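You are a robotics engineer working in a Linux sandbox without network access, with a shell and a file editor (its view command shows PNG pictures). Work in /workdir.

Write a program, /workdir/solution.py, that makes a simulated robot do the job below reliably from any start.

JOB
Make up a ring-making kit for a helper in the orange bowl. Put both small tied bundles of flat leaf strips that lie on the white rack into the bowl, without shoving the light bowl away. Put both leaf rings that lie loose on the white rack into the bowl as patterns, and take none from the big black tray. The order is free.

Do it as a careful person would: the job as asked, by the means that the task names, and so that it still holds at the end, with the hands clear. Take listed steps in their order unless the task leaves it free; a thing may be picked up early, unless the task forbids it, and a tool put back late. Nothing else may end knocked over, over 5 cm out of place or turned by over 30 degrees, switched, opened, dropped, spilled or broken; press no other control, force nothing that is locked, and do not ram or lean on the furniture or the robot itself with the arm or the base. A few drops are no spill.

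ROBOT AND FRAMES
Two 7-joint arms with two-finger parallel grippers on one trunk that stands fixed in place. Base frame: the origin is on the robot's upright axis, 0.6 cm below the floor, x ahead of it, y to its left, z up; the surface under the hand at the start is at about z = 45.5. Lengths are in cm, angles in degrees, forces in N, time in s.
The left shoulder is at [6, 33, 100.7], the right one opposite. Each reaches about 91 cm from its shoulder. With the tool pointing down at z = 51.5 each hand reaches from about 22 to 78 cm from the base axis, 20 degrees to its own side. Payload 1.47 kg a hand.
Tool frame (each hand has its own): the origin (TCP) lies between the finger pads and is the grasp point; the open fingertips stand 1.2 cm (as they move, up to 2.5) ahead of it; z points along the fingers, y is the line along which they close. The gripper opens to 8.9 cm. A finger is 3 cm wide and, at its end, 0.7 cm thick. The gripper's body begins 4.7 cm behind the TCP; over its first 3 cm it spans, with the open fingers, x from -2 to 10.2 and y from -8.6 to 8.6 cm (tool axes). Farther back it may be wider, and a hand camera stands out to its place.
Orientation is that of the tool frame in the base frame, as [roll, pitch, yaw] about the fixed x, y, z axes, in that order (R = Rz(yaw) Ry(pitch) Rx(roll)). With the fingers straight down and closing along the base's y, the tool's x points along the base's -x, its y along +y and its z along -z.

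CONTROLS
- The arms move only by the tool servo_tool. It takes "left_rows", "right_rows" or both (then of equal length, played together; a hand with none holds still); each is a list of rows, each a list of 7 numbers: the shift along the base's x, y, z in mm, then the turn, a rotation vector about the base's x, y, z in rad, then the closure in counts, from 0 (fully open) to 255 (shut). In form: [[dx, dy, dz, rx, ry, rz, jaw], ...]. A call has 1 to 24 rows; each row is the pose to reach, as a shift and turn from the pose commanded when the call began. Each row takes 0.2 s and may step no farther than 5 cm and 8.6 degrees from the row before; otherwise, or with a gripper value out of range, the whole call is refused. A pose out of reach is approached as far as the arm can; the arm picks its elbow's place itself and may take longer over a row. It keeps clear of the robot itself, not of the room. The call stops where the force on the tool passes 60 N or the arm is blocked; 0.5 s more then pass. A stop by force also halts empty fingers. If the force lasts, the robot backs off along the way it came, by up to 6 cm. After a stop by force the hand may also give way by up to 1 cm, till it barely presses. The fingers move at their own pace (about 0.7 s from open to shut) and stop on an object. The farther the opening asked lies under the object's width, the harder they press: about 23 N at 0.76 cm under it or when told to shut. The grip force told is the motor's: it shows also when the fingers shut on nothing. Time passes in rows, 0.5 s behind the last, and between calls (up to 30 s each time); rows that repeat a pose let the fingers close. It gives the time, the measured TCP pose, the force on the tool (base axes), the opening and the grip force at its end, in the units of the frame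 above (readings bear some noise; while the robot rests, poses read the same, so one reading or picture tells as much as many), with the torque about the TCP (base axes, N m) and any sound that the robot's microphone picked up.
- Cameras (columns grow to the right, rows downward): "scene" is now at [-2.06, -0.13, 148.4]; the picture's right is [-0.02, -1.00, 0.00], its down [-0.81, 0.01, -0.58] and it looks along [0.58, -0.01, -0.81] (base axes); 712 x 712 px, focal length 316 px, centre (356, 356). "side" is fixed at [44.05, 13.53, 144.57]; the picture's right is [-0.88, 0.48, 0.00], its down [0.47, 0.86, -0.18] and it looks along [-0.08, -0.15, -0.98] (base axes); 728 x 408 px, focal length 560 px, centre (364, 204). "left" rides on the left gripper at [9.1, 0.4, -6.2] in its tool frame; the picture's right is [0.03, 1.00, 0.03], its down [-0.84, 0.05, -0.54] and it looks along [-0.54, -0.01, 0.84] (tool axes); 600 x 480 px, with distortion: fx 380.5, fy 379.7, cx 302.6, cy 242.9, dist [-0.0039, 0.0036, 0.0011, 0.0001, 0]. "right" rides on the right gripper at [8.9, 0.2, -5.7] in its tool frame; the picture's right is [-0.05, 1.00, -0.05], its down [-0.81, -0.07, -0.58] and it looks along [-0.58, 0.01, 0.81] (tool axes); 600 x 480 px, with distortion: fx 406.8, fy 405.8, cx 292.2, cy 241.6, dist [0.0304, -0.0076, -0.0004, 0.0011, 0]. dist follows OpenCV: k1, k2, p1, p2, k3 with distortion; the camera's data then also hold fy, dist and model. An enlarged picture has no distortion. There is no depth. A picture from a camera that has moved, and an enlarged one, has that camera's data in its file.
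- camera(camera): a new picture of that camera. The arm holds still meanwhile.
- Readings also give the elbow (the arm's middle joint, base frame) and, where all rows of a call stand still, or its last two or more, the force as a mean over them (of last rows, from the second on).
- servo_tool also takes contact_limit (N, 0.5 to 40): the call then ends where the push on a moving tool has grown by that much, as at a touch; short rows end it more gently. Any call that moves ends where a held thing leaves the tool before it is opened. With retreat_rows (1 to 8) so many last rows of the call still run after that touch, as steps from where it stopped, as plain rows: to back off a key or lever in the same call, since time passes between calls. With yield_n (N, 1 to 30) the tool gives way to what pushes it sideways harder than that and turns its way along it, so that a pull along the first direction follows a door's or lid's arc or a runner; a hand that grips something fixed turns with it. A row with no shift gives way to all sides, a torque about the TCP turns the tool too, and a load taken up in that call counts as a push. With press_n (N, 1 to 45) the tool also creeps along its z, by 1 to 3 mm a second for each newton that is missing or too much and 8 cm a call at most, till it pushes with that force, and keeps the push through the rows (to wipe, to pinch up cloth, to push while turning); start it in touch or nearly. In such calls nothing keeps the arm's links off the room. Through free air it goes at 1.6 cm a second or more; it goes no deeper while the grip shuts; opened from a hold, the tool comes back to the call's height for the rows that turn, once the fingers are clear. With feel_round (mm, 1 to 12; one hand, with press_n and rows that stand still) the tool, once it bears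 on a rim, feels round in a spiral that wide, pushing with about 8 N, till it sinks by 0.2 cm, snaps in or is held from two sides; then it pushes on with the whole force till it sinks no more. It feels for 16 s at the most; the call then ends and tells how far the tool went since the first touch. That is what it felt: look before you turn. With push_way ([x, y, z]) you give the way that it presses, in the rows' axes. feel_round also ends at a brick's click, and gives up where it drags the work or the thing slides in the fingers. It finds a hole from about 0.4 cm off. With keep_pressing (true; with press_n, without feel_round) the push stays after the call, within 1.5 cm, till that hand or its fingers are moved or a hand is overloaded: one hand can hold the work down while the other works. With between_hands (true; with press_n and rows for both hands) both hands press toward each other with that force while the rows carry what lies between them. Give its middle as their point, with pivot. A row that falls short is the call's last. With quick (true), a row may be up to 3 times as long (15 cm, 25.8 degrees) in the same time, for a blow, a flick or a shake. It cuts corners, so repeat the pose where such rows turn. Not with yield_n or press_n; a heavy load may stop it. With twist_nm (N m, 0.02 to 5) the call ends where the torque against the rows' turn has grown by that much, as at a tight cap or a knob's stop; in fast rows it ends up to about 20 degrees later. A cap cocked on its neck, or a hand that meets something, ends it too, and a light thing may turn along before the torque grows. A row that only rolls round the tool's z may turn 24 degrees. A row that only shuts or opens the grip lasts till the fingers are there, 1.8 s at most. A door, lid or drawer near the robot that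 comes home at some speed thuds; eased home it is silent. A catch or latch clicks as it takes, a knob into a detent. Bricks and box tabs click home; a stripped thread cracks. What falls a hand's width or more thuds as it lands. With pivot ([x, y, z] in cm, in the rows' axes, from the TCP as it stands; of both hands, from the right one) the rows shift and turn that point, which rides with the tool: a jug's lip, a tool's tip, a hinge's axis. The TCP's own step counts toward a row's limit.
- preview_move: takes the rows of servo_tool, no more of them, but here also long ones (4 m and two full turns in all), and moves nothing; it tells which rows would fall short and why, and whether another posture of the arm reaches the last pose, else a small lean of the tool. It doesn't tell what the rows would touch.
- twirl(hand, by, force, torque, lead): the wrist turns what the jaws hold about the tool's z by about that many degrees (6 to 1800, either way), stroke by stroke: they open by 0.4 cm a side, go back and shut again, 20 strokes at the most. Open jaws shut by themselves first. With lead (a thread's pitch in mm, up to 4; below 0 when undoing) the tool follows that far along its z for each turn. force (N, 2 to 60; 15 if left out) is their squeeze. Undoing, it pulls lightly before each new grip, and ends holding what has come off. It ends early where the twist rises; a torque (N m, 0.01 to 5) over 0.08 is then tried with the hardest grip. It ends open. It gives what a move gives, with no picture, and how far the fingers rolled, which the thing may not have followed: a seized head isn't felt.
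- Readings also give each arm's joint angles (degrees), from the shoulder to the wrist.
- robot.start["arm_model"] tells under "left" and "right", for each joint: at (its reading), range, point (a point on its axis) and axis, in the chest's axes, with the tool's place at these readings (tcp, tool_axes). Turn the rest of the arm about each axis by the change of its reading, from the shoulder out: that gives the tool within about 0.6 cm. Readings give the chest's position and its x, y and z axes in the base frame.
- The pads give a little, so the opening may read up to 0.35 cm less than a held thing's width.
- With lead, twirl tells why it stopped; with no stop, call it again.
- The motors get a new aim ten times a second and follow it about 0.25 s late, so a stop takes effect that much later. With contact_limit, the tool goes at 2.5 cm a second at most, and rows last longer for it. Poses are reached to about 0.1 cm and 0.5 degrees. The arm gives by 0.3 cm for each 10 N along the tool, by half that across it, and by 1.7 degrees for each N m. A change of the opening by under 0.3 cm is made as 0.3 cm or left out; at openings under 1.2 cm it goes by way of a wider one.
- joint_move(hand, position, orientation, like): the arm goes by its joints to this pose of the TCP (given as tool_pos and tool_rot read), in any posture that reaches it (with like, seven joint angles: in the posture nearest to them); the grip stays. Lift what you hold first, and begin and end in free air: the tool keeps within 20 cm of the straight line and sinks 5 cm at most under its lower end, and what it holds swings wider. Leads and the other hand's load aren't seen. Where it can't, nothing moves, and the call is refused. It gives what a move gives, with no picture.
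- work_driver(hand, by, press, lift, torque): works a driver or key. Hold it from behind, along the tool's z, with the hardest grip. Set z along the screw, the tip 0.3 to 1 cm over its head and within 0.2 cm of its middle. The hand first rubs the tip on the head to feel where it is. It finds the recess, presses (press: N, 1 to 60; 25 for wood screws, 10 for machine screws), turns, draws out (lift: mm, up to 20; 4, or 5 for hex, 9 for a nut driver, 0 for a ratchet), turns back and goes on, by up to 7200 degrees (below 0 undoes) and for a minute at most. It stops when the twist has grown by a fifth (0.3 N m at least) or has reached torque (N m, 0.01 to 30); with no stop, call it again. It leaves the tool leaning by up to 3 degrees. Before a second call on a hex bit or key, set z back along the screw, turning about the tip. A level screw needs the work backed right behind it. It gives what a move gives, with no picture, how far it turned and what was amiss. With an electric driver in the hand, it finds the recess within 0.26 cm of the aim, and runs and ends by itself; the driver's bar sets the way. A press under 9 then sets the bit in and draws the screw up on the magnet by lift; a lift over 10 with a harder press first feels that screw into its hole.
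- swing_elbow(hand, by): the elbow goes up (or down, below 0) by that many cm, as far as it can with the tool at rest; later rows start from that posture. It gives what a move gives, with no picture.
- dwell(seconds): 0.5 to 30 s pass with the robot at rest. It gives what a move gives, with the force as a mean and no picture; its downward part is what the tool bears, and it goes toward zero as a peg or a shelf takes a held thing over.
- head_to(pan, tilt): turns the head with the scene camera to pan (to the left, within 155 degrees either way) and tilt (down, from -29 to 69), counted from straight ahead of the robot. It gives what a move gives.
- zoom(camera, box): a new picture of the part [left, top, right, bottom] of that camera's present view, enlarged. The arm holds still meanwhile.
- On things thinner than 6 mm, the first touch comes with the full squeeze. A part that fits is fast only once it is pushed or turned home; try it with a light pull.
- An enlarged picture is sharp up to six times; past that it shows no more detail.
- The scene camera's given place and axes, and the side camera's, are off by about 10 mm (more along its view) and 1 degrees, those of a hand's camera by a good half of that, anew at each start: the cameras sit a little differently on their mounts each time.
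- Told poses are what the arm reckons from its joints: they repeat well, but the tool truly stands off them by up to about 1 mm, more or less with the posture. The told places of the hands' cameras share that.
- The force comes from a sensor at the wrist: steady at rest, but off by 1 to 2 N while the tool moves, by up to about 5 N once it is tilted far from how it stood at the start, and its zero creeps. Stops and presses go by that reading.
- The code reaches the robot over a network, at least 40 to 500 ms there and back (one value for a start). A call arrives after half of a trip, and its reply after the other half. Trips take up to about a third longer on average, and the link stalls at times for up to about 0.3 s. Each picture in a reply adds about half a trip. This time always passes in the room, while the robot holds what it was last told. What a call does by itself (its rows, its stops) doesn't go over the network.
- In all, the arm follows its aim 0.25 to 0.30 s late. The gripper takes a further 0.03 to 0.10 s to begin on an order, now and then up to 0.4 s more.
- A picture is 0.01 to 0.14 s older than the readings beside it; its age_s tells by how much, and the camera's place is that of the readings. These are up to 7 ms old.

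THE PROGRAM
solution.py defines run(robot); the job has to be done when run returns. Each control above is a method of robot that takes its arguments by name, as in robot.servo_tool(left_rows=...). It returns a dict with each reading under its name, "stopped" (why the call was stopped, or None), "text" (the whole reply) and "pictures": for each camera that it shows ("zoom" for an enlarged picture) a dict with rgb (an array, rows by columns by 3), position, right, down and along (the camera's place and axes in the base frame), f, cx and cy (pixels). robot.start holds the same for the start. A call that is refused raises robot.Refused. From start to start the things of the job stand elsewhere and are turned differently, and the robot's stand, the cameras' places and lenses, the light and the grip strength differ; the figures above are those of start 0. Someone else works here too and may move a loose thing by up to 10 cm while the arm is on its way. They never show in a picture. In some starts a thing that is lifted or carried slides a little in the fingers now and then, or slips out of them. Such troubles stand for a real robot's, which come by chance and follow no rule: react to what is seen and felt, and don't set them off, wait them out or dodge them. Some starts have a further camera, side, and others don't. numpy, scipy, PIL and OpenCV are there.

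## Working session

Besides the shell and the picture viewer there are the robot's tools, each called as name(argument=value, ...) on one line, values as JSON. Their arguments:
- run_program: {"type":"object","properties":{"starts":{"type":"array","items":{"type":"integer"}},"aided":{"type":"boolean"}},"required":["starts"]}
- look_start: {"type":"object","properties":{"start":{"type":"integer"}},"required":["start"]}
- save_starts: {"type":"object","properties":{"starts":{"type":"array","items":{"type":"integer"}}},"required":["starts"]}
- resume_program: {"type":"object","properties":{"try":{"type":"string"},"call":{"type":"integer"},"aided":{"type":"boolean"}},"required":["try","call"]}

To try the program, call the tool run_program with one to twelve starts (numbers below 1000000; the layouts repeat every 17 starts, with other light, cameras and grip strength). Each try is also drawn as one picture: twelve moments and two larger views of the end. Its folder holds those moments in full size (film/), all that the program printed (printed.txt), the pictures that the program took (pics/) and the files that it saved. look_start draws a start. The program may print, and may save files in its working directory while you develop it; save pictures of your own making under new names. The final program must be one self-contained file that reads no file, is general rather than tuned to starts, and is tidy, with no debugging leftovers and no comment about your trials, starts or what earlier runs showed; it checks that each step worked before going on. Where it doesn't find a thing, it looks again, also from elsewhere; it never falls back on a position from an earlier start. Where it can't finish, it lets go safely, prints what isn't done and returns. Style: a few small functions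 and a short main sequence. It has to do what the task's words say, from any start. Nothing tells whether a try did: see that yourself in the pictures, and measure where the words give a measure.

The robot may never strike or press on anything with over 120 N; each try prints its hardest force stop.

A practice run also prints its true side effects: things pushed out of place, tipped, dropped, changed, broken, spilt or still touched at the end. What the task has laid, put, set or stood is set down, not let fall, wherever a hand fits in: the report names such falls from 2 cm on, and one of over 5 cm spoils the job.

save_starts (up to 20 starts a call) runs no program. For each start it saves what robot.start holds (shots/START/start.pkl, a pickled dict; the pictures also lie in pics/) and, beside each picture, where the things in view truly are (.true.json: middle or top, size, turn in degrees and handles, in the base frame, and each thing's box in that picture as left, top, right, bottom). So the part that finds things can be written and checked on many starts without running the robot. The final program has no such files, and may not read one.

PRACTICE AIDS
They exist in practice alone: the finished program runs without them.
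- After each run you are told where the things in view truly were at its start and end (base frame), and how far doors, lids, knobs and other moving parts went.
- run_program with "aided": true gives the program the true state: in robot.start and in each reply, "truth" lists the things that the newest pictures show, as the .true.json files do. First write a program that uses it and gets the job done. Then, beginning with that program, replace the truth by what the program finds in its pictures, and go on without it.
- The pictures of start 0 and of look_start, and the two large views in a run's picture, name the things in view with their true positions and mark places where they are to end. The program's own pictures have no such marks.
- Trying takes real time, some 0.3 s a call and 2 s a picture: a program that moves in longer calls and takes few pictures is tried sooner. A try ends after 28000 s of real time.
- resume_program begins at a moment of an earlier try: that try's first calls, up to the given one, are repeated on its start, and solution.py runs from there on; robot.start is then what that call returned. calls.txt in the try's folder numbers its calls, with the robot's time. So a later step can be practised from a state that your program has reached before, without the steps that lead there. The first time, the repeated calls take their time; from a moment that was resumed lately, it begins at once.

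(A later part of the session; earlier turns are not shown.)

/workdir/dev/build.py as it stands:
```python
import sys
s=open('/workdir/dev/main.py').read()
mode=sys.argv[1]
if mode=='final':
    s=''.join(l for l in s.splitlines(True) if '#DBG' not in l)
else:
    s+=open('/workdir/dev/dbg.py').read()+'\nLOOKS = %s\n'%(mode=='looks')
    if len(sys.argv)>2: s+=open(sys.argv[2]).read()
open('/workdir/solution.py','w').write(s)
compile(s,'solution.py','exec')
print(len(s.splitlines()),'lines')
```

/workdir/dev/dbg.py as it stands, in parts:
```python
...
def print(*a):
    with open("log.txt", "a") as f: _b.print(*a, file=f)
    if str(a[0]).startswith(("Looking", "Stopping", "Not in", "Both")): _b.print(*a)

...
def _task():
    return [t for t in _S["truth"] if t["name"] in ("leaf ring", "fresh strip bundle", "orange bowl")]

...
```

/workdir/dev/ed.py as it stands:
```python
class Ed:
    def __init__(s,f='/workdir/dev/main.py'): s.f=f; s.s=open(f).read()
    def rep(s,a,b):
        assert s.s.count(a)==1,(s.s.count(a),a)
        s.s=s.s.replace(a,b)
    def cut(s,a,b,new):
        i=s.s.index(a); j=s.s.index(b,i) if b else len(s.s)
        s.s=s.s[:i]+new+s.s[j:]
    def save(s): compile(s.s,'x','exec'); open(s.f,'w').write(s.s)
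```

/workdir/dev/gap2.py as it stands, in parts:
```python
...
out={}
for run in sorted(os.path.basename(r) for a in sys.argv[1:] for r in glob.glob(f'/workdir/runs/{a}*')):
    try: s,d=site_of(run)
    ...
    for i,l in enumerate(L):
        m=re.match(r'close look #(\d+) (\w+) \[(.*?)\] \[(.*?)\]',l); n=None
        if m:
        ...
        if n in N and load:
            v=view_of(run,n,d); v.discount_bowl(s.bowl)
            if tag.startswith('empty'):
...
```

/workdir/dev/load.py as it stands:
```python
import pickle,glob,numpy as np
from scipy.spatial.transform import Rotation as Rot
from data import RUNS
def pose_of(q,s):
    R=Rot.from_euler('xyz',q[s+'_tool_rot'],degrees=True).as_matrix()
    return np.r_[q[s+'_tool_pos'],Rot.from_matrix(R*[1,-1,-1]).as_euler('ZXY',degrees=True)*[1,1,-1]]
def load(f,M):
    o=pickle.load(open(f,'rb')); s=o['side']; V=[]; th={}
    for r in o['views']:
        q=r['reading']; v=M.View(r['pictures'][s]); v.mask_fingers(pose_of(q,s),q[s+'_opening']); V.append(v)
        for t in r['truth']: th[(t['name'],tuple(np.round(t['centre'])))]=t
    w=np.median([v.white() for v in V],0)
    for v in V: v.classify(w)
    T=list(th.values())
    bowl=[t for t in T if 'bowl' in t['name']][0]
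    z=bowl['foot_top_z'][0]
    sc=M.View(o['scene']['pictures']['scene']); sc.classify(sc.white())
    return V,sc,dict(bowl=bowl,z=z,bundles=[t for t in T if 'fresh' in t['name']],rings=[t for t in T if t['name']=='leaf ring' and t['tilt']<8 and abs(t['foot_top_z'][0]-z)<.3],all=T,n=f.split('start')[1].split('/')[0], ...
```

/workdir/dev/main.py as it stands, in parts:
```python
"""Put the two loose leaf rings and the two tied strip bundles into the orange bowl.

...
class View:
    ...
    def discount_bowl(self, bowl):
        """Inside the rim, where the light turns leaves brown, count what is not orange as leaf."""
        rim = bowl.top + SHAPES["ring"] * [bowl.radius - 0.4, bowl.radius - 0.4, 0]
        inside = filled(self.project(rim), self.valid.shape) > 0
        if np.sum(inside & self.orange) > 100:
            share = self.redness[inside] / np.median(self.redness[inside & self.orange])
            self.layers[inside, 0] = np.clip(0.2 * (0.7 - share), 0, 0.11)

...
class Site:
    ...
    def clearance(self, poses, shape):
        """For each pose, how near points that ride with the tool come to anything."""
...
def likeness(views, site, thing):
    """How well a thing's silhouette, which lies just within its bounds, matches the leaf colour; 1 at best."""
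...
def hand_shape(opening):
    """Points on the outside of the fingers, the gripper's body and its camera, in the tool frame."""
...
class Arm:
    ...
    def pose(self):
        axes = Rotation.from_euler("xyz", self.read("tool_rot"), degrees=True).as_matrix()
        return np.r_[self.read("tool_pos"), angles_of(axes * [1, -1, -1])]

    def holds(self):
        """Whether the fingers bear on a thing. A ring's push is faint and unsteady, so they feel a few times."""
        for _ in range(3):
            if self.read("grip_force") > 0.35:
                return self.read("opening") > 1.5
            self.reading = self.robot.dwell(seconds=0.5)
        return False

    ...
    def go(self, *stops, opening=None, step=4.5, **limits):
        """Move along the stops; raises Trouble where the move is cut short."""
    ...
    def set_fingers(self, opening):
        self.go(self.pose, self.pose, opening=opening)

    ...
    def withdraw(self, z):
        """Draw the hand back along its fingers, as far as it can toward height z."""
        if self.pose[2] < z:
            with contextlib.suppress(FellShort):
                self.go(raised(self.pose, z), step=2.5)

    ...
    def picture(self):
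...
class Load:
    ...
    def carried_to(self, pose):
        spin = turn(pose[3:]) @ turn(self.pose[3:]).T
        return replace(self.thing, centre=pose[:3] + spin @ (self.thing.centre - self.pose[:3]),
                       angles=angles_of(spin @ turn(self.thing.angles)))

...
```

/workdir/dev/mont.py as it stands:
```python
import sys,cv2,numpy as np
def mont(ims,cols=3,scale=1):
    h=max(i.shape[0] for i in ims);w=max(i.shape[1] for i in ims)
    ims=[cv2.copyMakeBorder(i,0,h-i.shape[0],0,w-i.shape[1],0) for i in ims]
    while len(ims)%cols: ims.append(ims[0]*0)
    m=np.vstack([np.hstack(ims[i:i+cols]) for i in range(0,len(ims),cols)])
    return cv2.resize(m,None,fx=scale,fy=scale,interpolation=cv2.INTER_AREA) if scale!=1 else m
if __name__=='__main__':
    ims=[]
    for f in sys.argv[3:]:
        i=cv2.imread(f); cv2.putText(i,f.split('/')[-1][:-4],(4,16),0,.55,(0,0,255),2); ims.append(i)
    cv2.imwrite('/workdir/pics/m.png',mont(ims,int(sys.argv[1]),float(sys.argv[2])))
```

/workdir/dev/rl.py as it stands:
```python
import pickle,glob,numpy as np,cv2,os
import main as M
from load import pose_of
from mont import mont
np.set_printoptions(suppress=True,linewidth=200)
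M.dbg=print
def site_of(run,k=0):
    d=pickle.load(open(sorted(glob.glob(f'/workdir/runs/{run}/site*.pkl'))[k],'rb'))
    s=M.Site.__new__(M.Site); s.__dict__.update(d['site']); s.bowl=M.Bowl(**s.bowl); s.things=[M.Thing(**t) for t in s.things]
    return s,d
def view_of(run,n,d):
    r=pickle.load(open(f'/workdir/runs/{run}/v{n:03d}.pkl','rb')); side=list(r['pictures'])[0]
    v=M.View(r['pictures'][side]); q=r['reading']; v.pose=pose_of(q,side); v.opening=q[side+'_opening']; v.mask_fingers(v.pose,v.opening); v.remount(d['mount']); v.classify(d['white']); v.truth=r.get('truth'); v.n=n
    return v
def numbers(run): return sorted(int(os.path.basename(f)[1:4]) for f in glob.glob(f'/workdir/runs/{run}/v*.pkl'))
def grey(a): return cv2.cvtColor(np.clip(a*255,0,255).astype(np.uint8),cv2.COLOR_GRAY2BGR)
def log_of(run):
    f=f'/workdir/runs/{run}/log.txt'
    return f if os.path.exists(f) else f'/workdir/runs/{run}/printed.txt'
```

View /workdir/pics/m.png

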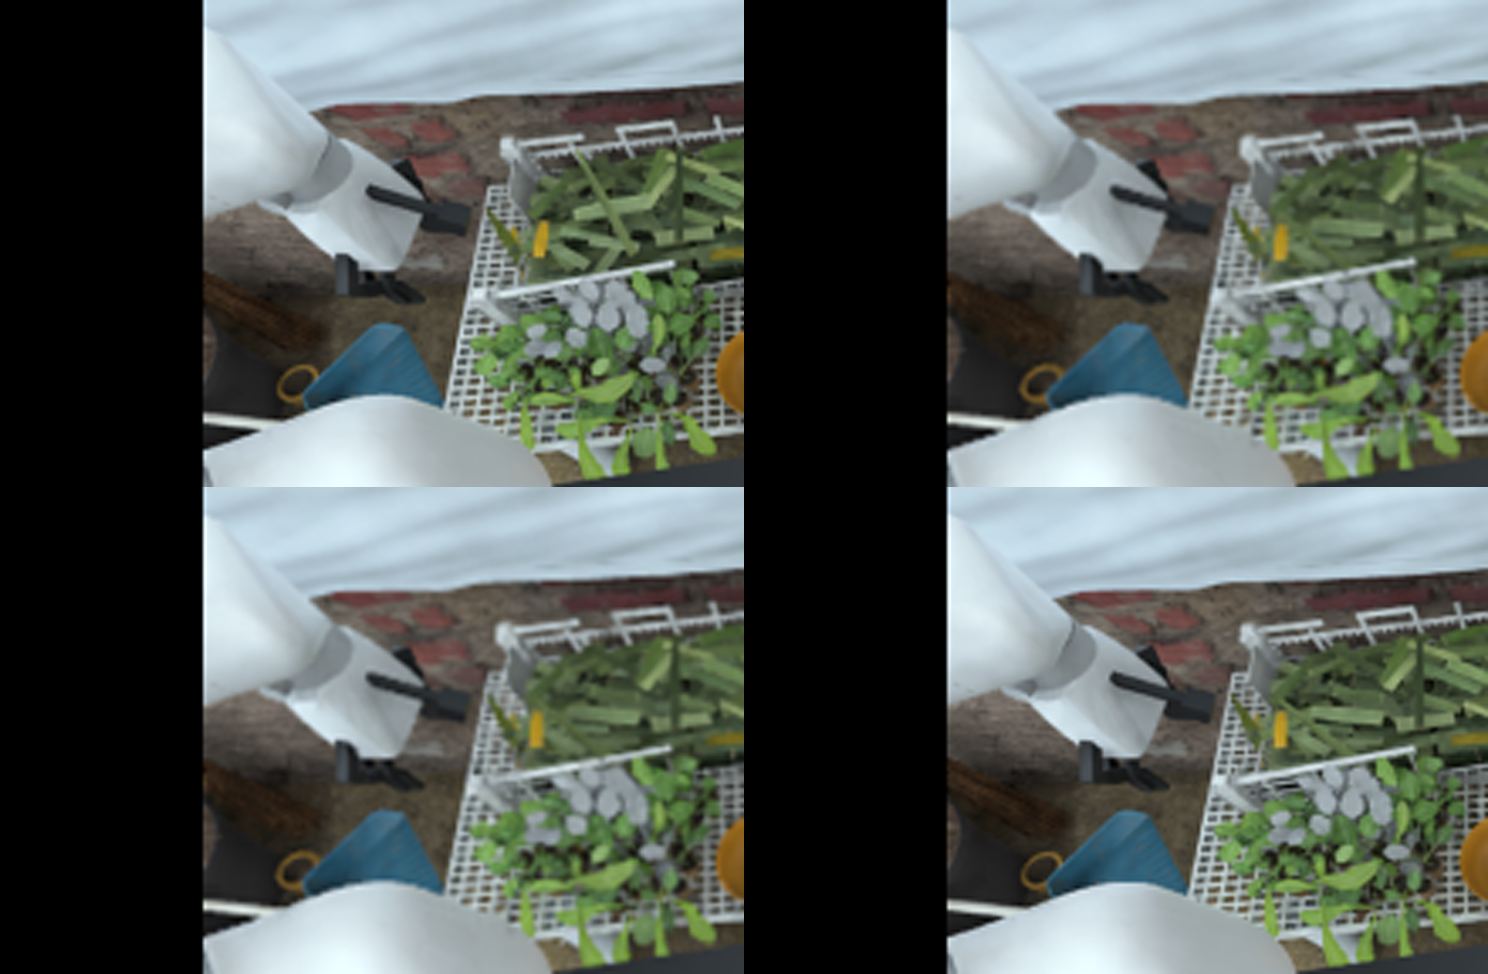

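```bash
cd /workdir; python3 - <<'EOF'
import cv2,glob,numpy as np,os
rows=[]
for run,idx in (('036_start106',[0,1,2,3]),('030_start106',[0,4,8,11]),('024_start106',[0,4,8,11])):
    f=sorted(glob.glob(f'/workdir/runs/{run}/film/*.png')); row=[]
    for k in idx:
        i=cv2.resize(cv2.imread(f[k])[115:215,190:340],None,fx=2.6,fy=2.6,interpolation=cv2.INTER_CUBIC)
        cv2.putText(i,run[:3]+' '+os.path.basename(f[k])[3:-4],(5,20),0,.7,(0,0,255),2); row.append(i)
    rows.append(np.hstack(row))
cv2.imwrite('/workdir/pics/m.png',np.vstack(rows))
EOF
sed -n 78,110p runs/036_start106/calls.txt | tr '\n' ';'
```

```text
78 116.5 s servo_tool;79 116.5 s camera;80 117.5 s servo_tool;81 118.7 s servo_tool;82 119.7 s servo_tool;83 120.6 s servo_tool;84 121.7 s dwell;85 122.7 s dwell;86 125.2 s servo_tool;87 135.8 s dwell;88 136.8 s dwell;89 137.8 s dwell;90 137.9 s camera;91 138.9 s servo_tool;92 140.1 s servo_tool;93 140.2 s camera;94 141.3 s servo_tool;95 142.5 s servo_tool;96 143.4 s servo_tool;97 144.4 s servo_tool;98 145.4 s dwell;99 146.5 s dwell;100 148.8 s servo_tool;101 159.4 s dwell;102 160.4 s dwell;103 161.5 s dwell;104 161.5 s camera;105 162.3 s servo_tool;106 163.5 s servo_tool;107 163.5 s camera;108 164.7 s servo_tool;109 165.9 s servo_tool;110 166.8 s servo_tool;
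```

View /workdir/pics/m.png

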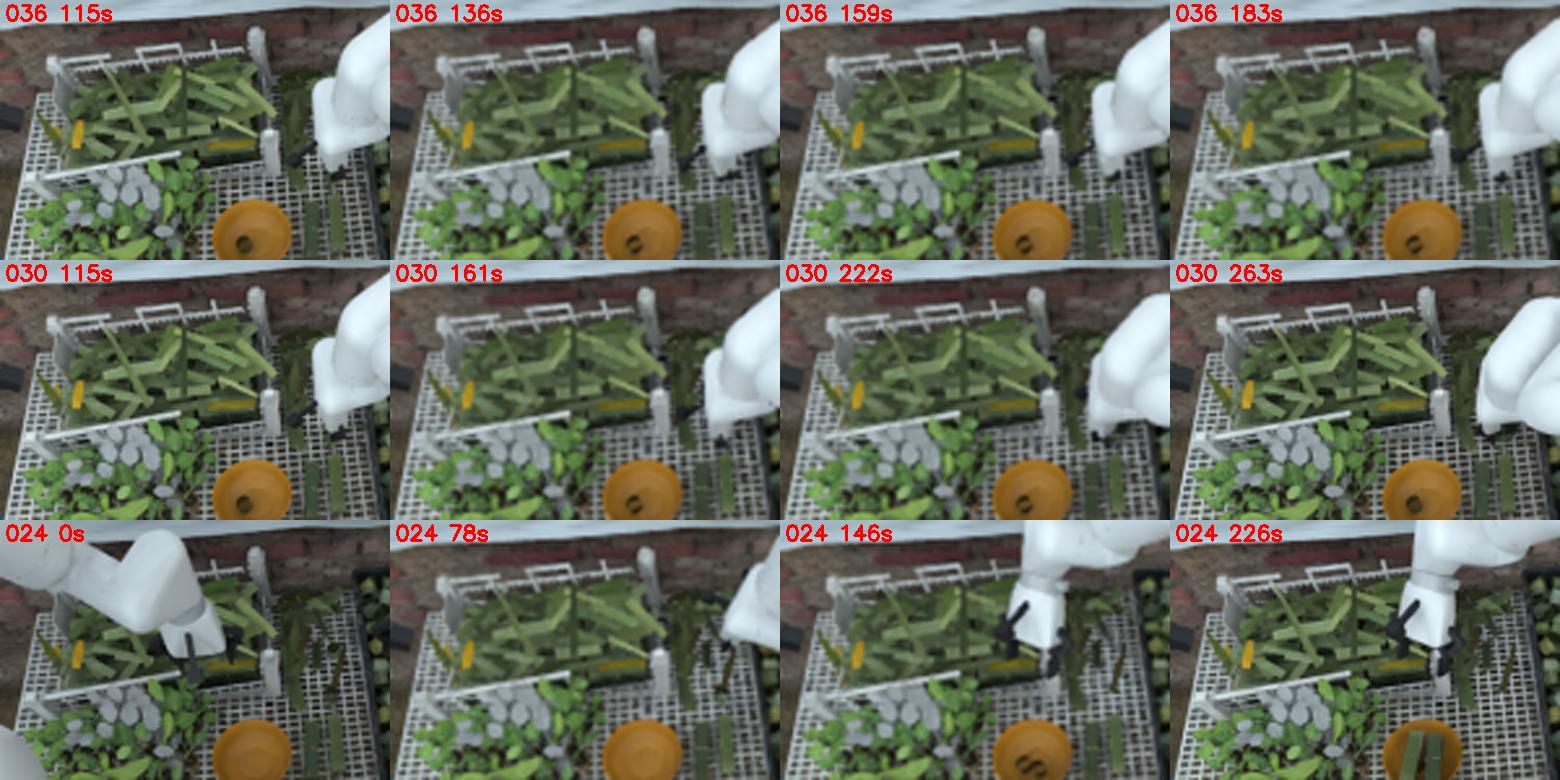

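```bash
cd /workdir/dev && python3 - <<'EOF'
from rl import *
s,d=site_of('025_start106'); s.things=[]
for k in range(7):
    up=np.array([54.6,-9.2,45,105-100*k/14,0,0])
    P=np.array([up,up+[0,2,0,10,0,0],up+[0,2,0,-10,0,0]])
    print(k,'t~',116+23*k,s.clearance(P,M.hand_shape(3.4)).round(1))
EOF
sed 's/v.discount_bowl(s.bowl)/pass/' gap2.py > gap3.py; python3 gap3.py 020 021 022 023 025
```

```text
0 t~ 116 [2.5 2.5 0.5]
1 t~ 139 [ 1.1  2.4 -0.5]
2 t~ 162 [ 0.   1.5 -0.5]
3 t~ 185 [-0.5  0.  -0.5]
4 t~ 208 [-0.5 -0.5 -0.5]
5 t~ 231 [-0.5 -0.5 -0.5]
6 t~ 254 [-0.5 -0.5 -0.5]
lifted 27 plain [0.49 0.52 0.67 0.78 0.84 0.86 0.92] fit [0.57 0.59 0.71 0.81 0.87 0.89 0.93]
over bowl 27 plain [0.36 0.41 0.49 0.56 0.64 0.75 0.79] fit [0.38 0.45 0.54 0.6  0.68 0.76 0.9 ]
lowered 27 plain [0.02 0.08 0.22 0.33 0.45 0.64 0.87] fit [0.22 0.24 0.34 0.39 0.52 0.69 0.88]
empty high 74 plain [-0.18 -0.06  0.09  0.17  0.22  0.35  0.4 ] fit [0.16 0.17 0.3  0.41 0.49 0.57 0.62]
empty 95 plain [-0.43 -0.35 -0.22 -0.05  0.07  0.28  0.65] fit [0.01 0.09 0.18 0.31 0.41 0.57 0.79]
```

```bash
cd /workdir/dev && python3 - <<'EOF'
from ed import Ed
e=Ed()
e.rep('{"ring": (0.89, 0.85), "bundle": (0.5,)}','{"ring": (0.91, 0.88), "bundle": (0.5,)}')
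e.rep('''        """Close the fingers, and once more if the first touch halts them."""
        for _ in range(2):
            with contextlib.suppress(Trouble):
                return self.set_fingers(opening)
''','''        """Close the fingers, in short steps at the end so as not to strike a soft thing."""
        for short in (0.64, 0.32, 0):
            with contextlib.suppress(Trouble):
                self.set_fingers(opening + short)
''')
e.rep('''def check_hold(arm, site, load, view):
    """Make sure that the load is still in the fingers, and that a bundle lies in them as planned."""
    if not arm.holds():
''','''def in_hand(arm, site, load, view):
    """Whether the load is felt in the fingers or, since a ring may be too soft for that, seen there."""
    view.discount_bowl(site.bowl)
    return arm.holds() or (load.thing.kind == "ring" and likeness([view], site, load.carried_to(arm.pose)) > 0.4)


def check_hold(arm, site, load, view):
    """Make sure that the load is still in the fingers, and that a bundle lies in them as planned."""
    if not in_hand(arm, site, load, view):
''')
e.rep('''        if not arm.holds() or np.linalg.norm(arm.pose[:3] - pose[:3]) > 2:''','''        if np.linalg.norm(arm.pose[:3] - pose[:3]) > 2:''')
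e.rep('''        if arm.holds():
            arm.withdraw(site.floor + 15)
            arm.go(*route''','''        arm.withdraw(site.floor + 15)
        if in_hand(arm, site, load, arm.picture()):
            arm.go(*route''')
e.save()
EOF
cat > falls.py <<'EOF'
"""Fall at release, and what the bowl did meanwhile."""
from rl import *; import re,sys
for run in sorted(os.path.basename(r) for a in sys.argv[1:] for r in glob.glob(f'/workdir/runs/{a}*')):
    N=numbers(run); out=[]
    T=lambda n:pickle.load(open(f'/workdir/runs/{run}/v{n:03d}.pkl','rb'))
    for l in open(log_of(run)):
        m=re.match(r'close look #(\d+) (\w+)',l)
        if m: name={'ring':'leaf ring','bundle':'fresh strip bundle'}[m[2]]
        m=re.match(r'lowered #(\d+) tcp \[(.*?)\]',l)
        if m:
            i=N.index(int(m[1])); p=np.array(m[2].split(),float)-[0,0,1.5]
            try:
                a,b,c=(T(N[i+k])['truth'] for k in (-1,0,1))
                near=lambda ts,nm,p:min((t for t in ts if t['name']==nm),key=lambda t:np.linalg.norm(t['centre']-np.array(p)))
                u=near(b,name,p); v=near(c,name,u['centre']); B=[near(x,'orange bowl',p) for x in (a,b,c)]
                out.append('%s %.1f'%(name[-4],u['centre'][2]-v['centre'][2])+(' (bowl tilt %d, %.1f cm, %d deg)'%(B[1]['tilt'],np.linalg.norm(np.subtract(B[2]['centre'],B[0]['centre'])),B[2]['yaw']-B[0]['yaw']) if B[1]['tilt'] or B[2]['centre']!=B[0]['centre'] else ''))
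            except Exception: out.append('?')
    print(run[4:],' | '.join(out))
EOF
python3 falls.py 022 023 025
```

```text
start18 r 0.9 (bowl tilt 0, 0.1 cm, 0 deg) | r 0.9 | n 0.8 | n 1.3 (bowl tilt 0, 0.1 cm, 0 deg)
start19 r 0.0 (bowl tilt 0, 4.9 cm, 1 deg) | r 0.8 | r 1.6 | n 0.4
start26 r 0.6 | r 0.6 | n 4.7 (bowl tilt 0, 0.1 cm, -1 deg) | n 0.2 | n 0.4
start34 r 0.7 | r 0.8 | n 0.5 | n 0.0 | n 0.1 | n 0.0 | n 0.0 | ?
start19 r 1.7 (bowl tilt 0, 0.1 cm, 0 deg) | r 0.7 | n 0.4 | n 0.8
start26 r 0.5 | r 0.8 | n 0.4 | n 0.6
start34 r 0.7 | r 0.7 | n 0.4 | n 0.6
start36 r 0.8 | r 0.7 | n 0.5 (bowl tilt 0, 0.1 cm, 0 deg) | n 0.8
start37 r 0.8 | r 0.3 (bowl tilt 0, 0.1 cm, -1 deg) | n 0.0 (bowl tilt 1, 0.0 cm, 0 deg) | n 0.9
start38 r 0.8 | r 0.7 | n 0.4 | n 0.7
start39 r 0.4 (bowl tilt 0, 0.1 cm, 0 deg) | r 0.6 | n 0.7 | n 0.6
start40 r 0.7 | r 0.6 | n 0.3 (bowl tilt 0, 0.2 cm, -1 deg) | n 0.9
start106 r 0.8 | r 0.7 | n 0.4 (bowl tilt 6, 1.1 cm, -10 deg) | n 0.2 (bowl tilt 0, 0.1 cm, 0 deg)
```

```bash
cd /workdir/dev && python3 - <<'EOF'
from ed import Ed
e=Ed()
e.rep('''        poses[:, 2] += 0.25 + self.thing.size[1] / 2 * np.radians(np.linalg.norm(eased, axis=1))
''','''        length, width, _ = self.thing.size
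        poses[:, 2] += 0.15 + length / 40 + width / 2 * np.radians(np.linalg.norm(eased, axis=1))
''')
e.rep('"""The poses that bring it to the slots. With slack,','"""The poses that bring it just over the slots. With slack,')
e.save()
EOF
cd /workdir && python3 dev/build.py looks
```

```text
1237 lines
```

run_program(starts=[19,106,26,108,110,41,42,43], aided=true)

```text
start 19: the program ran to its end; ended at 255 s after 174 calls; force stops 0; side effects: none; picture: runs/037_start19/film.png
truly, at the start (base frame, cm): fresh strip bundle middle [37.8, -11.3, 44.9], turned 6.0 degrees; orange bowl middle [38.8, 11.8, 46.7], turned -100.0 degrees; fresh strip bundle middle [50.6, -2.5, 44.9], turned 1.0 degrees; leaf ring middle [54.0, -10.8, 45.2], turned -73.0 degrees; leaf ring middle [68.3, -8.7, 45.3], turned -89.0 degrees; leaf strip middle [64.5, 16.7, 55.2], turned -119.0 degrees; leaf strip middle [60.9, 18.9, 52.5], turned -87.0 degrees; leaf strip middle [67.6, 24.1, 55.4], turned -83.0 degrees; leaf strip middle [67.8, 16.7, 55.5], turned -68.0 degrees; leaf strip middle [64.1, 29.7, 54.9], turned -85.0 degrees; leaf strip middle [67.4, 25.6, 55.2], turned -66.0 degrees; leaf strip middle [67.7, 27.4, 55.7], turned -110.0 degrees; leaf strip middle [61.5, 28.0, 52.6], turned -80.0 degrees; leaf strip middle [71.0, 18.6, 55.4], turned -101.0 degrees; leaf strip middle [69.9, 15.5, 54.8], turned -168.0 degrees; leaf strip middle [69.3, 28.3, 55.1], turned -26.0 degrees
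truly, at the end (base frame, cm): fresh strip bundle middle [38.1, 14.7, 49.4], turned 164.0 degrees; orange bowl middle [38.8, 11.8, 46.7], turned -100.0 degrees; fresh strip bundle middle [36.9, 9.3, 49.4], turned -5.0 degrees; leaf ring middle [36.2, 10.7, 46.1], turned -119.0 degrees; leaf ring middle [37.4, 14.7, 46.4], turned -79.0 degrees; leaf strip middle [64.5, 16.7, 55.2], turned -119.0 degrees; leaf strip middle [60.9, 18.9, 52.5], turned -87.0 degrees; leaf strip middle [67.8, 16.7, 55.5], turned -68.0 degrees; leaf strip middle [69.9, 15.5, 54.8], turned -168.0 degrees; leaf strip middle [72.1, 14.8, 55.6], turned -128.0 degrees; leaf strip middle [73.0, 11.9, 55.9], turned -138.0 degrees; leaf strip middle [71.5, 16.2, 55.0], turned -73.0 degrees; leaf strip middle [71.0, 18.6, 55.4], turned -101.0 degrees; leaf strip middle [67.6, 24.1, 55.4], turned -83.0 degrees; leaf strip middle [57.0, 3.6, 43.7], turned 3.0 degrees; big strip bundle middle [62.7, 20.6, 48.1], turned -85.0 degrees
Both rings and both bundles are in the bowl.

start 106: the program ran to its end; ended at 237 s after 172 calls; force stops 0; side effects: none; picture: runs/037_start106/film.png
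truly, at the start (base frame, cm): fresh strip bundle middle [41.5, -8.6, 41.3], turned -4.0 degrees; orange bowl middle [39.5, 11.3, 43.0], turned -106.0 degrees; fresh strip bundle middle [40.4, -2.3, 41.3], turned -9.0 degrees; leaf ring middle [54.6, -9.1, 41.6], turned -106.0 degrees; leaf ring middle [67.9, -11.8, 41.7], turned -93.0 degrees; leaf ring middle [43.9, -28.7, 48.0], turned 2.0 degrees; leaf ring middle [48.8, -24.0, 46.7], turned 170.0 degrees; leaf strip middle [62.9, 14.1, 48.4], turned -91.0 degrees; leaf strip middle [66.0, 11.8, 50.9], turned -124.0 degrees; leaf ring middle [44.1, -24.2, 45.9], turned 62.0 degrees; leaf ring middle [42.0, -35.1, 48.8], turned -164.0 degrees; leaf ring middle [46.8, -26.5, 44.8], turned 19.0 degrees; leaf ring middle [52.0, -26.7, 45.1], turned 39.0 degrees; leaf ring middle [49.0, -35.0, 47.1], turned 166.0 degrees; leaf strip middle [64.0, 22.5, 48.4], turned -84.0 degrees; leaf strip middle [66.6, 23.9, 50.6], turned -89.0 degrees
truly, at the end (base frame, cm): fresh strip bundle middle [39.2, 13.8, 45.5], turned -15.0 degrees; orange bowl middle [39.6, 11.1, 43.0], turned -108.0 degrees; fresh strip bundle middle [37.5, 9.0, 45.4], turned -7.0 degrees; leaf ring middle [36.9, 10.9, 42.2], turned -175.0 degrees; leaf ring middle [39.3, 13.8, 42.2], turned -36.0 degrees; leaf strip middle [66.0, 11.8, 50.9], turned -124.0 degrees; leaf strip middle [62.9, 14.1, 48.4], turned -91.0 degrees; leaf strip middle [69.0, 11.6, 51.1], turned -72.0 degrees; leaf strip middle [70.9, 10.4, 50.5], turned -172.0 degrees; leaf strip middle [69.4, 18.5, 51.1], turned -87.0 degrees; leaf strip middle [72.9, 9.6, 51.3], turned -132.0 degrees; leaf strip middle [72.5, 10.9, 50.7], turned -77.0 degrees; leaf strip middle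 [72.2, 13.2, 51.0], turned -106.0 degrees; leaf strip middle [64.0, 22.5, 48.4], turned -84.0 degrees; leaf strip middle [73.5, 6.8, 51.5], turned -142.0 degrees; leaf strip middle [69.4, 19.9, 50.9], turned -70.0 degrees
Both rings and both bundles are in the bowl.

start 26: the program ran to its end; ended at 277 s after 175 calls; force stops 0; side effects: none; picture: runs/037_start26/film.png
truly, at the start (base frame, cm): fresh strip bundle middle [42.0, -6.5, 45.0], turned 7.0 degrees; orange bowl middle [38.0, 16.3, 46.8], turned -77.0 degrees; fresh strip bundle middle [36.4, 3.1, 45.0], turned 175.0 degrees; leaf ring middle [55.7, -4.2, 45.4], turned -81.0 degrees; leaf ring middle [67.7, -4.9, 45.4], turned -89.0 degrees; leaf strip middle [64.0, 20.3, 55.2], turned -119.0 degrees; leaf strip middle [67.2, 20.2, 55.5], turned -68.0 degrees; leaf strip middle [67.1, 27.6, 55.4], turned -83.0 degrees; leaf strip middle [66.9, 29.1, 55.2], turned -66.0 degrees; leaf strip middle [70.5, 22.2, 55.4], turned -102.0 degrees; leaf strip middle [67.2, 30.9, 55.7], turned -110.0 degrees; leaf strip middle [69.3, 19.1, 54.8], turned -168.0 degrees; leaf strip middle [73.4, 23.4, 56.7], turned -118.0 degrees; leaf strip middle [72.6, 28.2, 56.8], turned -119.0 degrees; leaf strip middle [71.5, 18.4, 55.6], turned -128.0 degrees; leaf strip middle [70.9, 19.8, 55.0], turned -73.0 degrees
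truly, at the end (base frame, cm): fresh strip bundle middle [35.7, 17.5, 49.9], turned 82.0 degrees; orange bowl middle [38.0, 16.3, 46.8], turned -77.0 degrees; fresh strip bundle middle [39.9, 13.7, 49.2], turned 80.0 degrees; leaf ring middle [35.7, 15.2, 46.0], turned -83.0 degrees; leaf ring middle [36.9, 19.0, 46.0], turned -38.0 degrees; leaf strip middle [64.0, 20.3, 55.2], turned -119.0 degrees; leaf strip middle [60.4, 22.5, 52.5], turned -87.0 degrees; leaf strip middle [67.2, 20.2, 55.5], turned -68.0 degrees; leaf strip middle [69.3, 19.1, 54.8], turned -168.0 degrees; leaf strip middle [71.5, 18.4, 55.6], turned -128.0 degrees; leaf strip middle [72.4, 15.5, 55.9], turned -138.0 degrees; leaf strip middle [57.4, 7.7, 44.4], turned 9.0 degrees; leaf strip middle [70.9, 19.8, 55.0], turned -73.0 degrees; leaf strip middle [55.4, 5.8, 44.1], turned 12.0 degrees; leaf strip middle [67.1, 27.6, 55.4], turned -83.0 degrees; leaf strip middle [70.5, 22.2, 55.4], turned -102.0 degrees
Both rings and both bundles are in the bowl.

start 108: the program ran to its end; ended at 282 s after 172 calls; force stops 0; side effects: none; picture: runs/037_start108/film.png
truly, at the start (base frame, cm): fresh strip bundle middle [35.9, -8.3, 41.8], turned -4.0 degrees; orange bowl middle [35.7, 13.8, 43.5], turned -89.0 degrees; fresh strip bundle middle [37.5, -0.9, 41.8], turned -179.0 degrees; leaf ring middle [49.3, -8.0, 42.1], turned -103.0 degrees; leaf ring middle [62.8, -6.5, 42.2], turned -89.0 degrees; leaf ring middle [40.1, -24.6, 48.4], turned 6.0 degrees; leaf ring middle [38.7, -31.1, 49.2], turned -160.0 degrees; leaf ring middle [45.6, -30.5, 47.5], turned 170.0 degrees; leaf ring middle [44.7, -19.7, 47.1], turned 173.0 degrees; leaf ring middle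 [40.2, -20.2, 46.3], turned 66.0 degrees; leaf ring middle [37.7, -27.1, 46.2], turned -146.0 degrees; leaf ring middle [52.7, -30.4, 47.9], turned -6.0 degrees; leaf ring middle [42.0, -27.5, 45.4], turned 10.0 degrees; leaf ring middle [42.9, -22.3, 45.3], turned 23.0 degrees; leaf ring middle [48.1, -22.1, 45.6], turned 42.0 degrees; leaf strip middle [56.2, 18.6, 48.8], turned -88.0 degrees
truly, at the end (base frame, cm): fresh strip bundle middle [36.6, 16.5, 46.4], turned 6.0 degrees; orange bowl middle [35.7, 13.7, 43.5], turned -89.0 degrees; fresh strip bundle middle [34.3, 11.7, 45.8], turned -177.0 degrees; leaf ring middle [33.1, 12.9, 42.7], turned -112.0 degrees; leaf ring middle [34.9, 16.3, 42.7], turned -49.0 degrees; leaf strip middle [59.4, 16.6, 51.2], turned -120.0 degrees; leaf strip middle [56.2, 18.6, 48.8], turned -88.0 degrees; leaf strip middle [62.4, 16.5, 51.5], turned -69.0 degrees; leaf strip middle [64.3, 15.4, 50.9], turned -168.0 degrees; leaf strip middle [66.3, 14.7, 51.6], turned -128.0 degrees; leaf strip middle [67.1, 12.1, 51.9], turned -139.0 degrees; leaf strip middle [62.3, 23.3, 51.4], turned -83.0 degrees; leaf strip middle [65.8, 16.1, 51.1], turned -74.0 degrees; leaf strip middle [65.4, 18.2, 51.4], turned -102.0 degrees; leaf strip middle [62.2, 24.7, 51.2], turned -67.0 degrees; leaf strip middle [56.8, 26.9, 48.8], turned -80.0 degrees
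Both rings and both bundles are in the bowl.

start 110: the program ran to its end; ended at 376 s after 224 calls; force stops 0; side effects: none; picture: runs/037_start110/film.png
truly, at the start (base frame, cm): fresh strip bundle middle [39.3, 0.5, 41.7], turned 180.0 degrees; orange bowl middle [37.9, 21.8, 43.4], turned -75.0 degrees; fresh strip bundle middle [40.9, 8.0, 41.7], turned 9.0 degrees; leaf ring middle [55.0, 0.8, 42.0], turned -97.0 degrees; leaf ring middle [68.9, 3.3, 42.0], turned -87.0 degrees; leaf ring middle [52.3, -11.7, 47.1], turned 179.0 degrees; leaf ring middle [61.3, -21.5, 47.9], turned 0.0 degrees; leaf ring middle [48.2, -17.0, 48.4], turned 11.0 degrees; leaf ring middle [60.2, -13.9, 45.6], turned -150.0 degrees; leaf ring middle [55.8, -13.7, 45.5], turned 48.0 degrees; leaf ring middle [54.3, -22.3, 47.5], turned 175.0 degrees; leaf ring middle [59.8, -18.0, 45.7], turned 128.0 degrees; leaf ring middle [71.7, -15.0, 48.2], turned 90.0 degrees; leaf ring middle [58.7, -8.6, 45.0], turned 96.0 degrees; leaf ring middle [64.6, -18.0, 45.9], turned -117.0 degrees; leaf ring middle [47.5, -23.6, 49.1], turned -155.0 degrees
truly, at the end (base frame, cm): fresh strip bundle middle [35.0, 21.9, 45.9], turned -129.0 degrees; orange bowl middle [38.1, 21.8, 43.4], turned -74.0 degrees; fresh strip bundle middle [39.6, 19.6, 45.8], turned 65.0 degrees; leaf ring middle [35.7, 20.9, 42.7], turned -76.0 degrees; leaf ring middle [38.8, 19.1, 42.7], turned -168.0 degrees; leaf strip middle [59.8, 27.5, 48.7], turned -82.0 degrees; leaf strip middle [63.2, 25.8, 51.2], turned -114.0 degrees; leaf strip middle [59.6, 35.8, 48.8], turned -75.0 degrees; leaf strip middle [61.8, 37.6, 50.9], turned -80.0 degrees; leaf strip middle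 [66.2, 26.0, 51.4], turned -63.0 degrees; leaf strip middle [65.4, 32.8, 51.4], turned -78.0 degrees; leaf strip middle [65.1, 34.1, 51.2], turned -61.0 degrees; leaf strip middle [65.3, 35.7, 51.6], turned -105.0 degrees; cabbage seedling middle [47.4, 34.5, 46.7], turned -83.0 degrees; cabbage seedling middle [46.7, 36.6, 48.8], turned -83.0 degrees; big strip bundle middle [61.2, 29.2, 44.7], turned -80.0 degrees
Looking again: the bundle or the bowl is no longer where it was
Both rings and both bundles are in the bowl.

start 41: the program ran to its end; ended at 574 s after 330 calls; force stops 0; side effects: none; picture: runs/037_start41/film.png
truly, at the start (base frame, cm): fresh strip bundle middle [37.1, -0.3, 43.9], turned 22.0 degrees; orange bowl middle [34.7, 23.0, 45.6], turned -91.0 degrees; fresh strip bundle middle [35.2, 6.5, 43.9], turned 17.0 degrees; leaf ring middle [53.3, 0.8, 44.3], turned -85.0 degrees; leaf ring middle [65.5, 2.8, 44.4], turned -86.0 degrees; leaf strip middle [59.7, 40.0, 53.3], turned -82.0 degrees; leaf strip middle [63.4, 37.8, 54.1], turned -107.0 degrees; leaf strip middle [63.5, 34.6, 53.8], turned -80.0 degrees; leaf strip middle [63.2, 36.1, 53.6], turned -63.0 degrees; leaf strip middle [60.5, 27.6, 53.6], turned -116.0 degrees; leaf strip middle [57.2, 38.1, 50.9], turned -77.0 degrees; leaf strip middle [57.0, 29.7, 51.0], turned -85.0 degrees; leaf strip middle [63.9, 27.9, 53.9], turned -65.0 degrees; leaf strip middle [64.9, 38.8, 53.5], turned -23.0 degrees; leaf strip middle [68.9, 36.1, 55.1], turned -116.0 degrees; leaf strip middle [66.9, 29.9, 53.7], turned -99.0 degrees
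truly, at the end (base frame, cm): fresh strip bundle middle [37.1, -0.3, 43.9], turned 22.0 degrees; orange bowl middle [34.7, 23.0, 45.6], turned -91.0 degrees; fresh strip bundle middle [35.2, 6.5, 43.9], turned 17.0 degrees; leaf ring middle [55.8, -1.9, 44.4], turned -96.0 degrees; leaf ring middle [35.6, 20.5, 44.9], turned -161.0 degrees; leaf ring middle [54.1, -9.4, 47.5], turned 93.0 degrees; leaf ring middle [47.0, -12.4, 49.7], turned 177.0 degrees; leaf strip middle [60.7, 1.6, 42.7], turned -16.0 degrees; leaf strip middle [53.8, 14.3, 42.8], turned 6.0 degrees; rib offcut middle [59.7, -0.3, 42.7], turned 32.0 degrees; leaf strip middle [61.4, 12.2, 43.3], turned -27.0 degrees; leaf ring middle [47.9, -10.3, 46.6], turned -132.0 degrees; leaf strip middle [65.0, 7.3, 42.7], turned -24.0 degrees; leaf strip middle [60.5, 27.6, 53.6], turned -116.0 degrees; leaf ring middle [43.3, -9.9, 46.8], turned -114.0 degrees; leaf strip middle [69.1, 23.2, 54.2], turned -135.0 degrees
Looking again: stopped in row 5 (left hand): the held thing left the tool; the commanded pose is now the measured one
Looking again: the fingers got no proper hold of the ring
Looking again: the ring had to be drawn into the open
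Looking again: the fingers got no proper hold of the ring
Stopping: the fingers got no proper hold of the ring
Not in the bowl: ring, bundle, bundle.

start 42: the program ran to its end; ended at 251 s after 174 calls; force stops 0; side effects: none; picture: runs/037_start42/film.png
truly, at the start (base frame, cm): fresh strip bundle middle [39.3, 0.5, 41.7], turned 180.0 degrees; orange bowl middle [37.9, 21.8, 43.4], turned -75.0 degrees; fresh strip bundle middle [40.9, 8.0, 41.7], turned 9.0 degrees; leaf ring middle [55.0, 0.8, 42.0], turned -97.0 degrees; leaf ring middle [69.0, 3.5, 42.0], turned -88.0 degrees; leaf ring middle [48.2, -17.0, 48.4], turned 11.0 degrees; leaf ring middle [47.5, -23.6, 49.1], turned -155.0 degrees; leaf strip middle [61.8, 37.6, 50.9], turned -80.0 degrees; leaf ring middle [52.3, -11.7, 47.1], turned 179.0 degrees; leaf ring middle [47.8, -12.6, 46.2], turned 72.0 degrees; leaf strip middle [65.3, 35.7, 51.6], turned -105.0 degrees; leaf ring middle [37.4, -18.9, 49.0], turned -133.0 degrees; leaf strip middle [65.1, 34.1, 51.2], turned -61.0 degrees; leaf strip middle [65.4, 32.8, 51.4], turned -78.0 degrees; leaf ring middle [46.0, -19.7, 46.2], turned -140.0 degrees; leaf ring middle [54.3, -22.3, 47.5], turned 175.0 degrees
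truly, at the end (base frame, cm): fresh strip bundle middle [39.1, 19.2, 46.1], turned -129.0 degrees; orange bowl middle [37.9, 21.9, 43.4], turned -75.0 degrees; fresh strip bundle middle [35.0, 22.7, 45.8], turned 35.0 degrees; leaf ring middle [35.5, 20.4, 42.7], turned -68.0 degrees; leaf ring middle [39.3, 20.2, 42.7], turned -165.0 degrees; leaf strip middle [59.8, 27.5, 48.7], turned -82.0 degrees; leaf strip middle [63.2, 25.8, 51.2], turned -114.0 degrees; leaf strip middle [59.6, 35.8, 48.8], turned -75.0 degrees; leaf strip middle [61.8, 37.6, 50.9], turned -80.0 degrees; leaf strip middle [65.4, 32.8, 51.4], turned -78.0 degrees; leaf strip middle [66.2, 26.0, 51.4], turned -63.0 degrees; leaf strip middle [65.1, 34.1, 51.2], turned -61.0 degrees; leaf strip middle [65.3, 35.7, 51.6], turned -105.0 degrees; cabbage seedling middle [47.4, 34.5, 46.7], turned -83.0 degrees; cabbage seedling middle [46.7, 36.6, 48.8], turned -83.0 degrees; big strip bundle middle [61.2, 29.2, 44.7], turned -80.0 degrees
Both rings and both bundles are in the bowl.

start 43: the program ran to its end; ended at 300 s after 175 calls; force stops 0; side effects: none; picture: runs/037_start43/film.png
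truly, at the start (base frame, cm): fresh strip bundle middle [42.0, -6.5, 45.0], turned 7.0 degrees; orange bowl middle [38.0, 16.3, 46.8], turned -77.0 degrees; fresh strip bundle middle [36.4, 3.1, 45.0], turned 175.0 degrees; leaf ring middle [55.7, -4.2, 45.4], turned -81.0 degrees; leaf ring middle [67.7, -5.0, 45.4], turned -89.0 degrees; leaf ring middle [43.4, -24.7, 52.2], turned 6.0 degrees; leaf ring middle [48.3, -19.3, 50.8], turned 174.0 degrees; leaf ring middle [41.9, -31.7, 53.0], turned -160.0 degrees; leaf ring middle [49.4, -31.0, 51.2], turned 170.0 degrees; leaf ring middle [43.3, -19.9, 49.9], turned 67.0 degrees; leaf ring middle [52.0, -21.9, 49.1], turned 43.0 degrees; leaf ring middle [57.1, -30.9, 51.6], turned -5.0 degrees; leaf ring middle [46.4, -22.1, 48.8], turned 23.0 degrees; leaf ring middle [56.7, -22.5, 49.2], turned -155.0 degrees; leaf ring middle [40.7, -27.4, 49.8], turned -145.0 degrees; leaf ring middle [45.5, -27.8, 48.9], turned 10.0 degrees
truly, at the end (base frame, cm): fresh strip bundle middle [35.5, 14.3, 50.0], turned 154.0 degrees; orange bowl middle [38.0, 16.2, 46.8], turned -78.0 degrees; fresh strip bundle middle [37.5, 19.2, 49.2], turned -36.0 degrees; leaf ring middle [35.0, 15.9, 46.0], turned -53.0 degrees; leaf ring middle [38.6, 13.3, 46.0], turned -164.0 degrees; leaf strip middle [60.4, 22.5, 52.5], turned -87.0 degrees; leaf strip middle [64.0, 20.3, 55.2], turned -119.0 degrees; leaf strip middle [67.2, 20.2, 55.5], turned -68.0 degrees; leaf strip middle [61.0, 31.5, 52.6], turned -80.0 degrees; leaf strip middle [63.6, 33.2, 54.9], turned -85.0 degrees; leaf strip middle [67.1, 27.6, 55.4], turned -83.0 degrees; leaf strip middle [66.9, 29.1, 55.2], turned -66.0 degrees; leaf strip middle [67.2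, 30.9, 55.7], turned -110.0 degrees; leaf strip middle [69.3, 19.1, 54.8], turned -168.0 degrees; big strip bundle middle [62.2, 24.2, 48.1], turned -85.0 degrees; leaf strip middle [70.5, 22.2, 55.4], turned -102.0 degrees
Both rings and both bundles are in the bowl.
```

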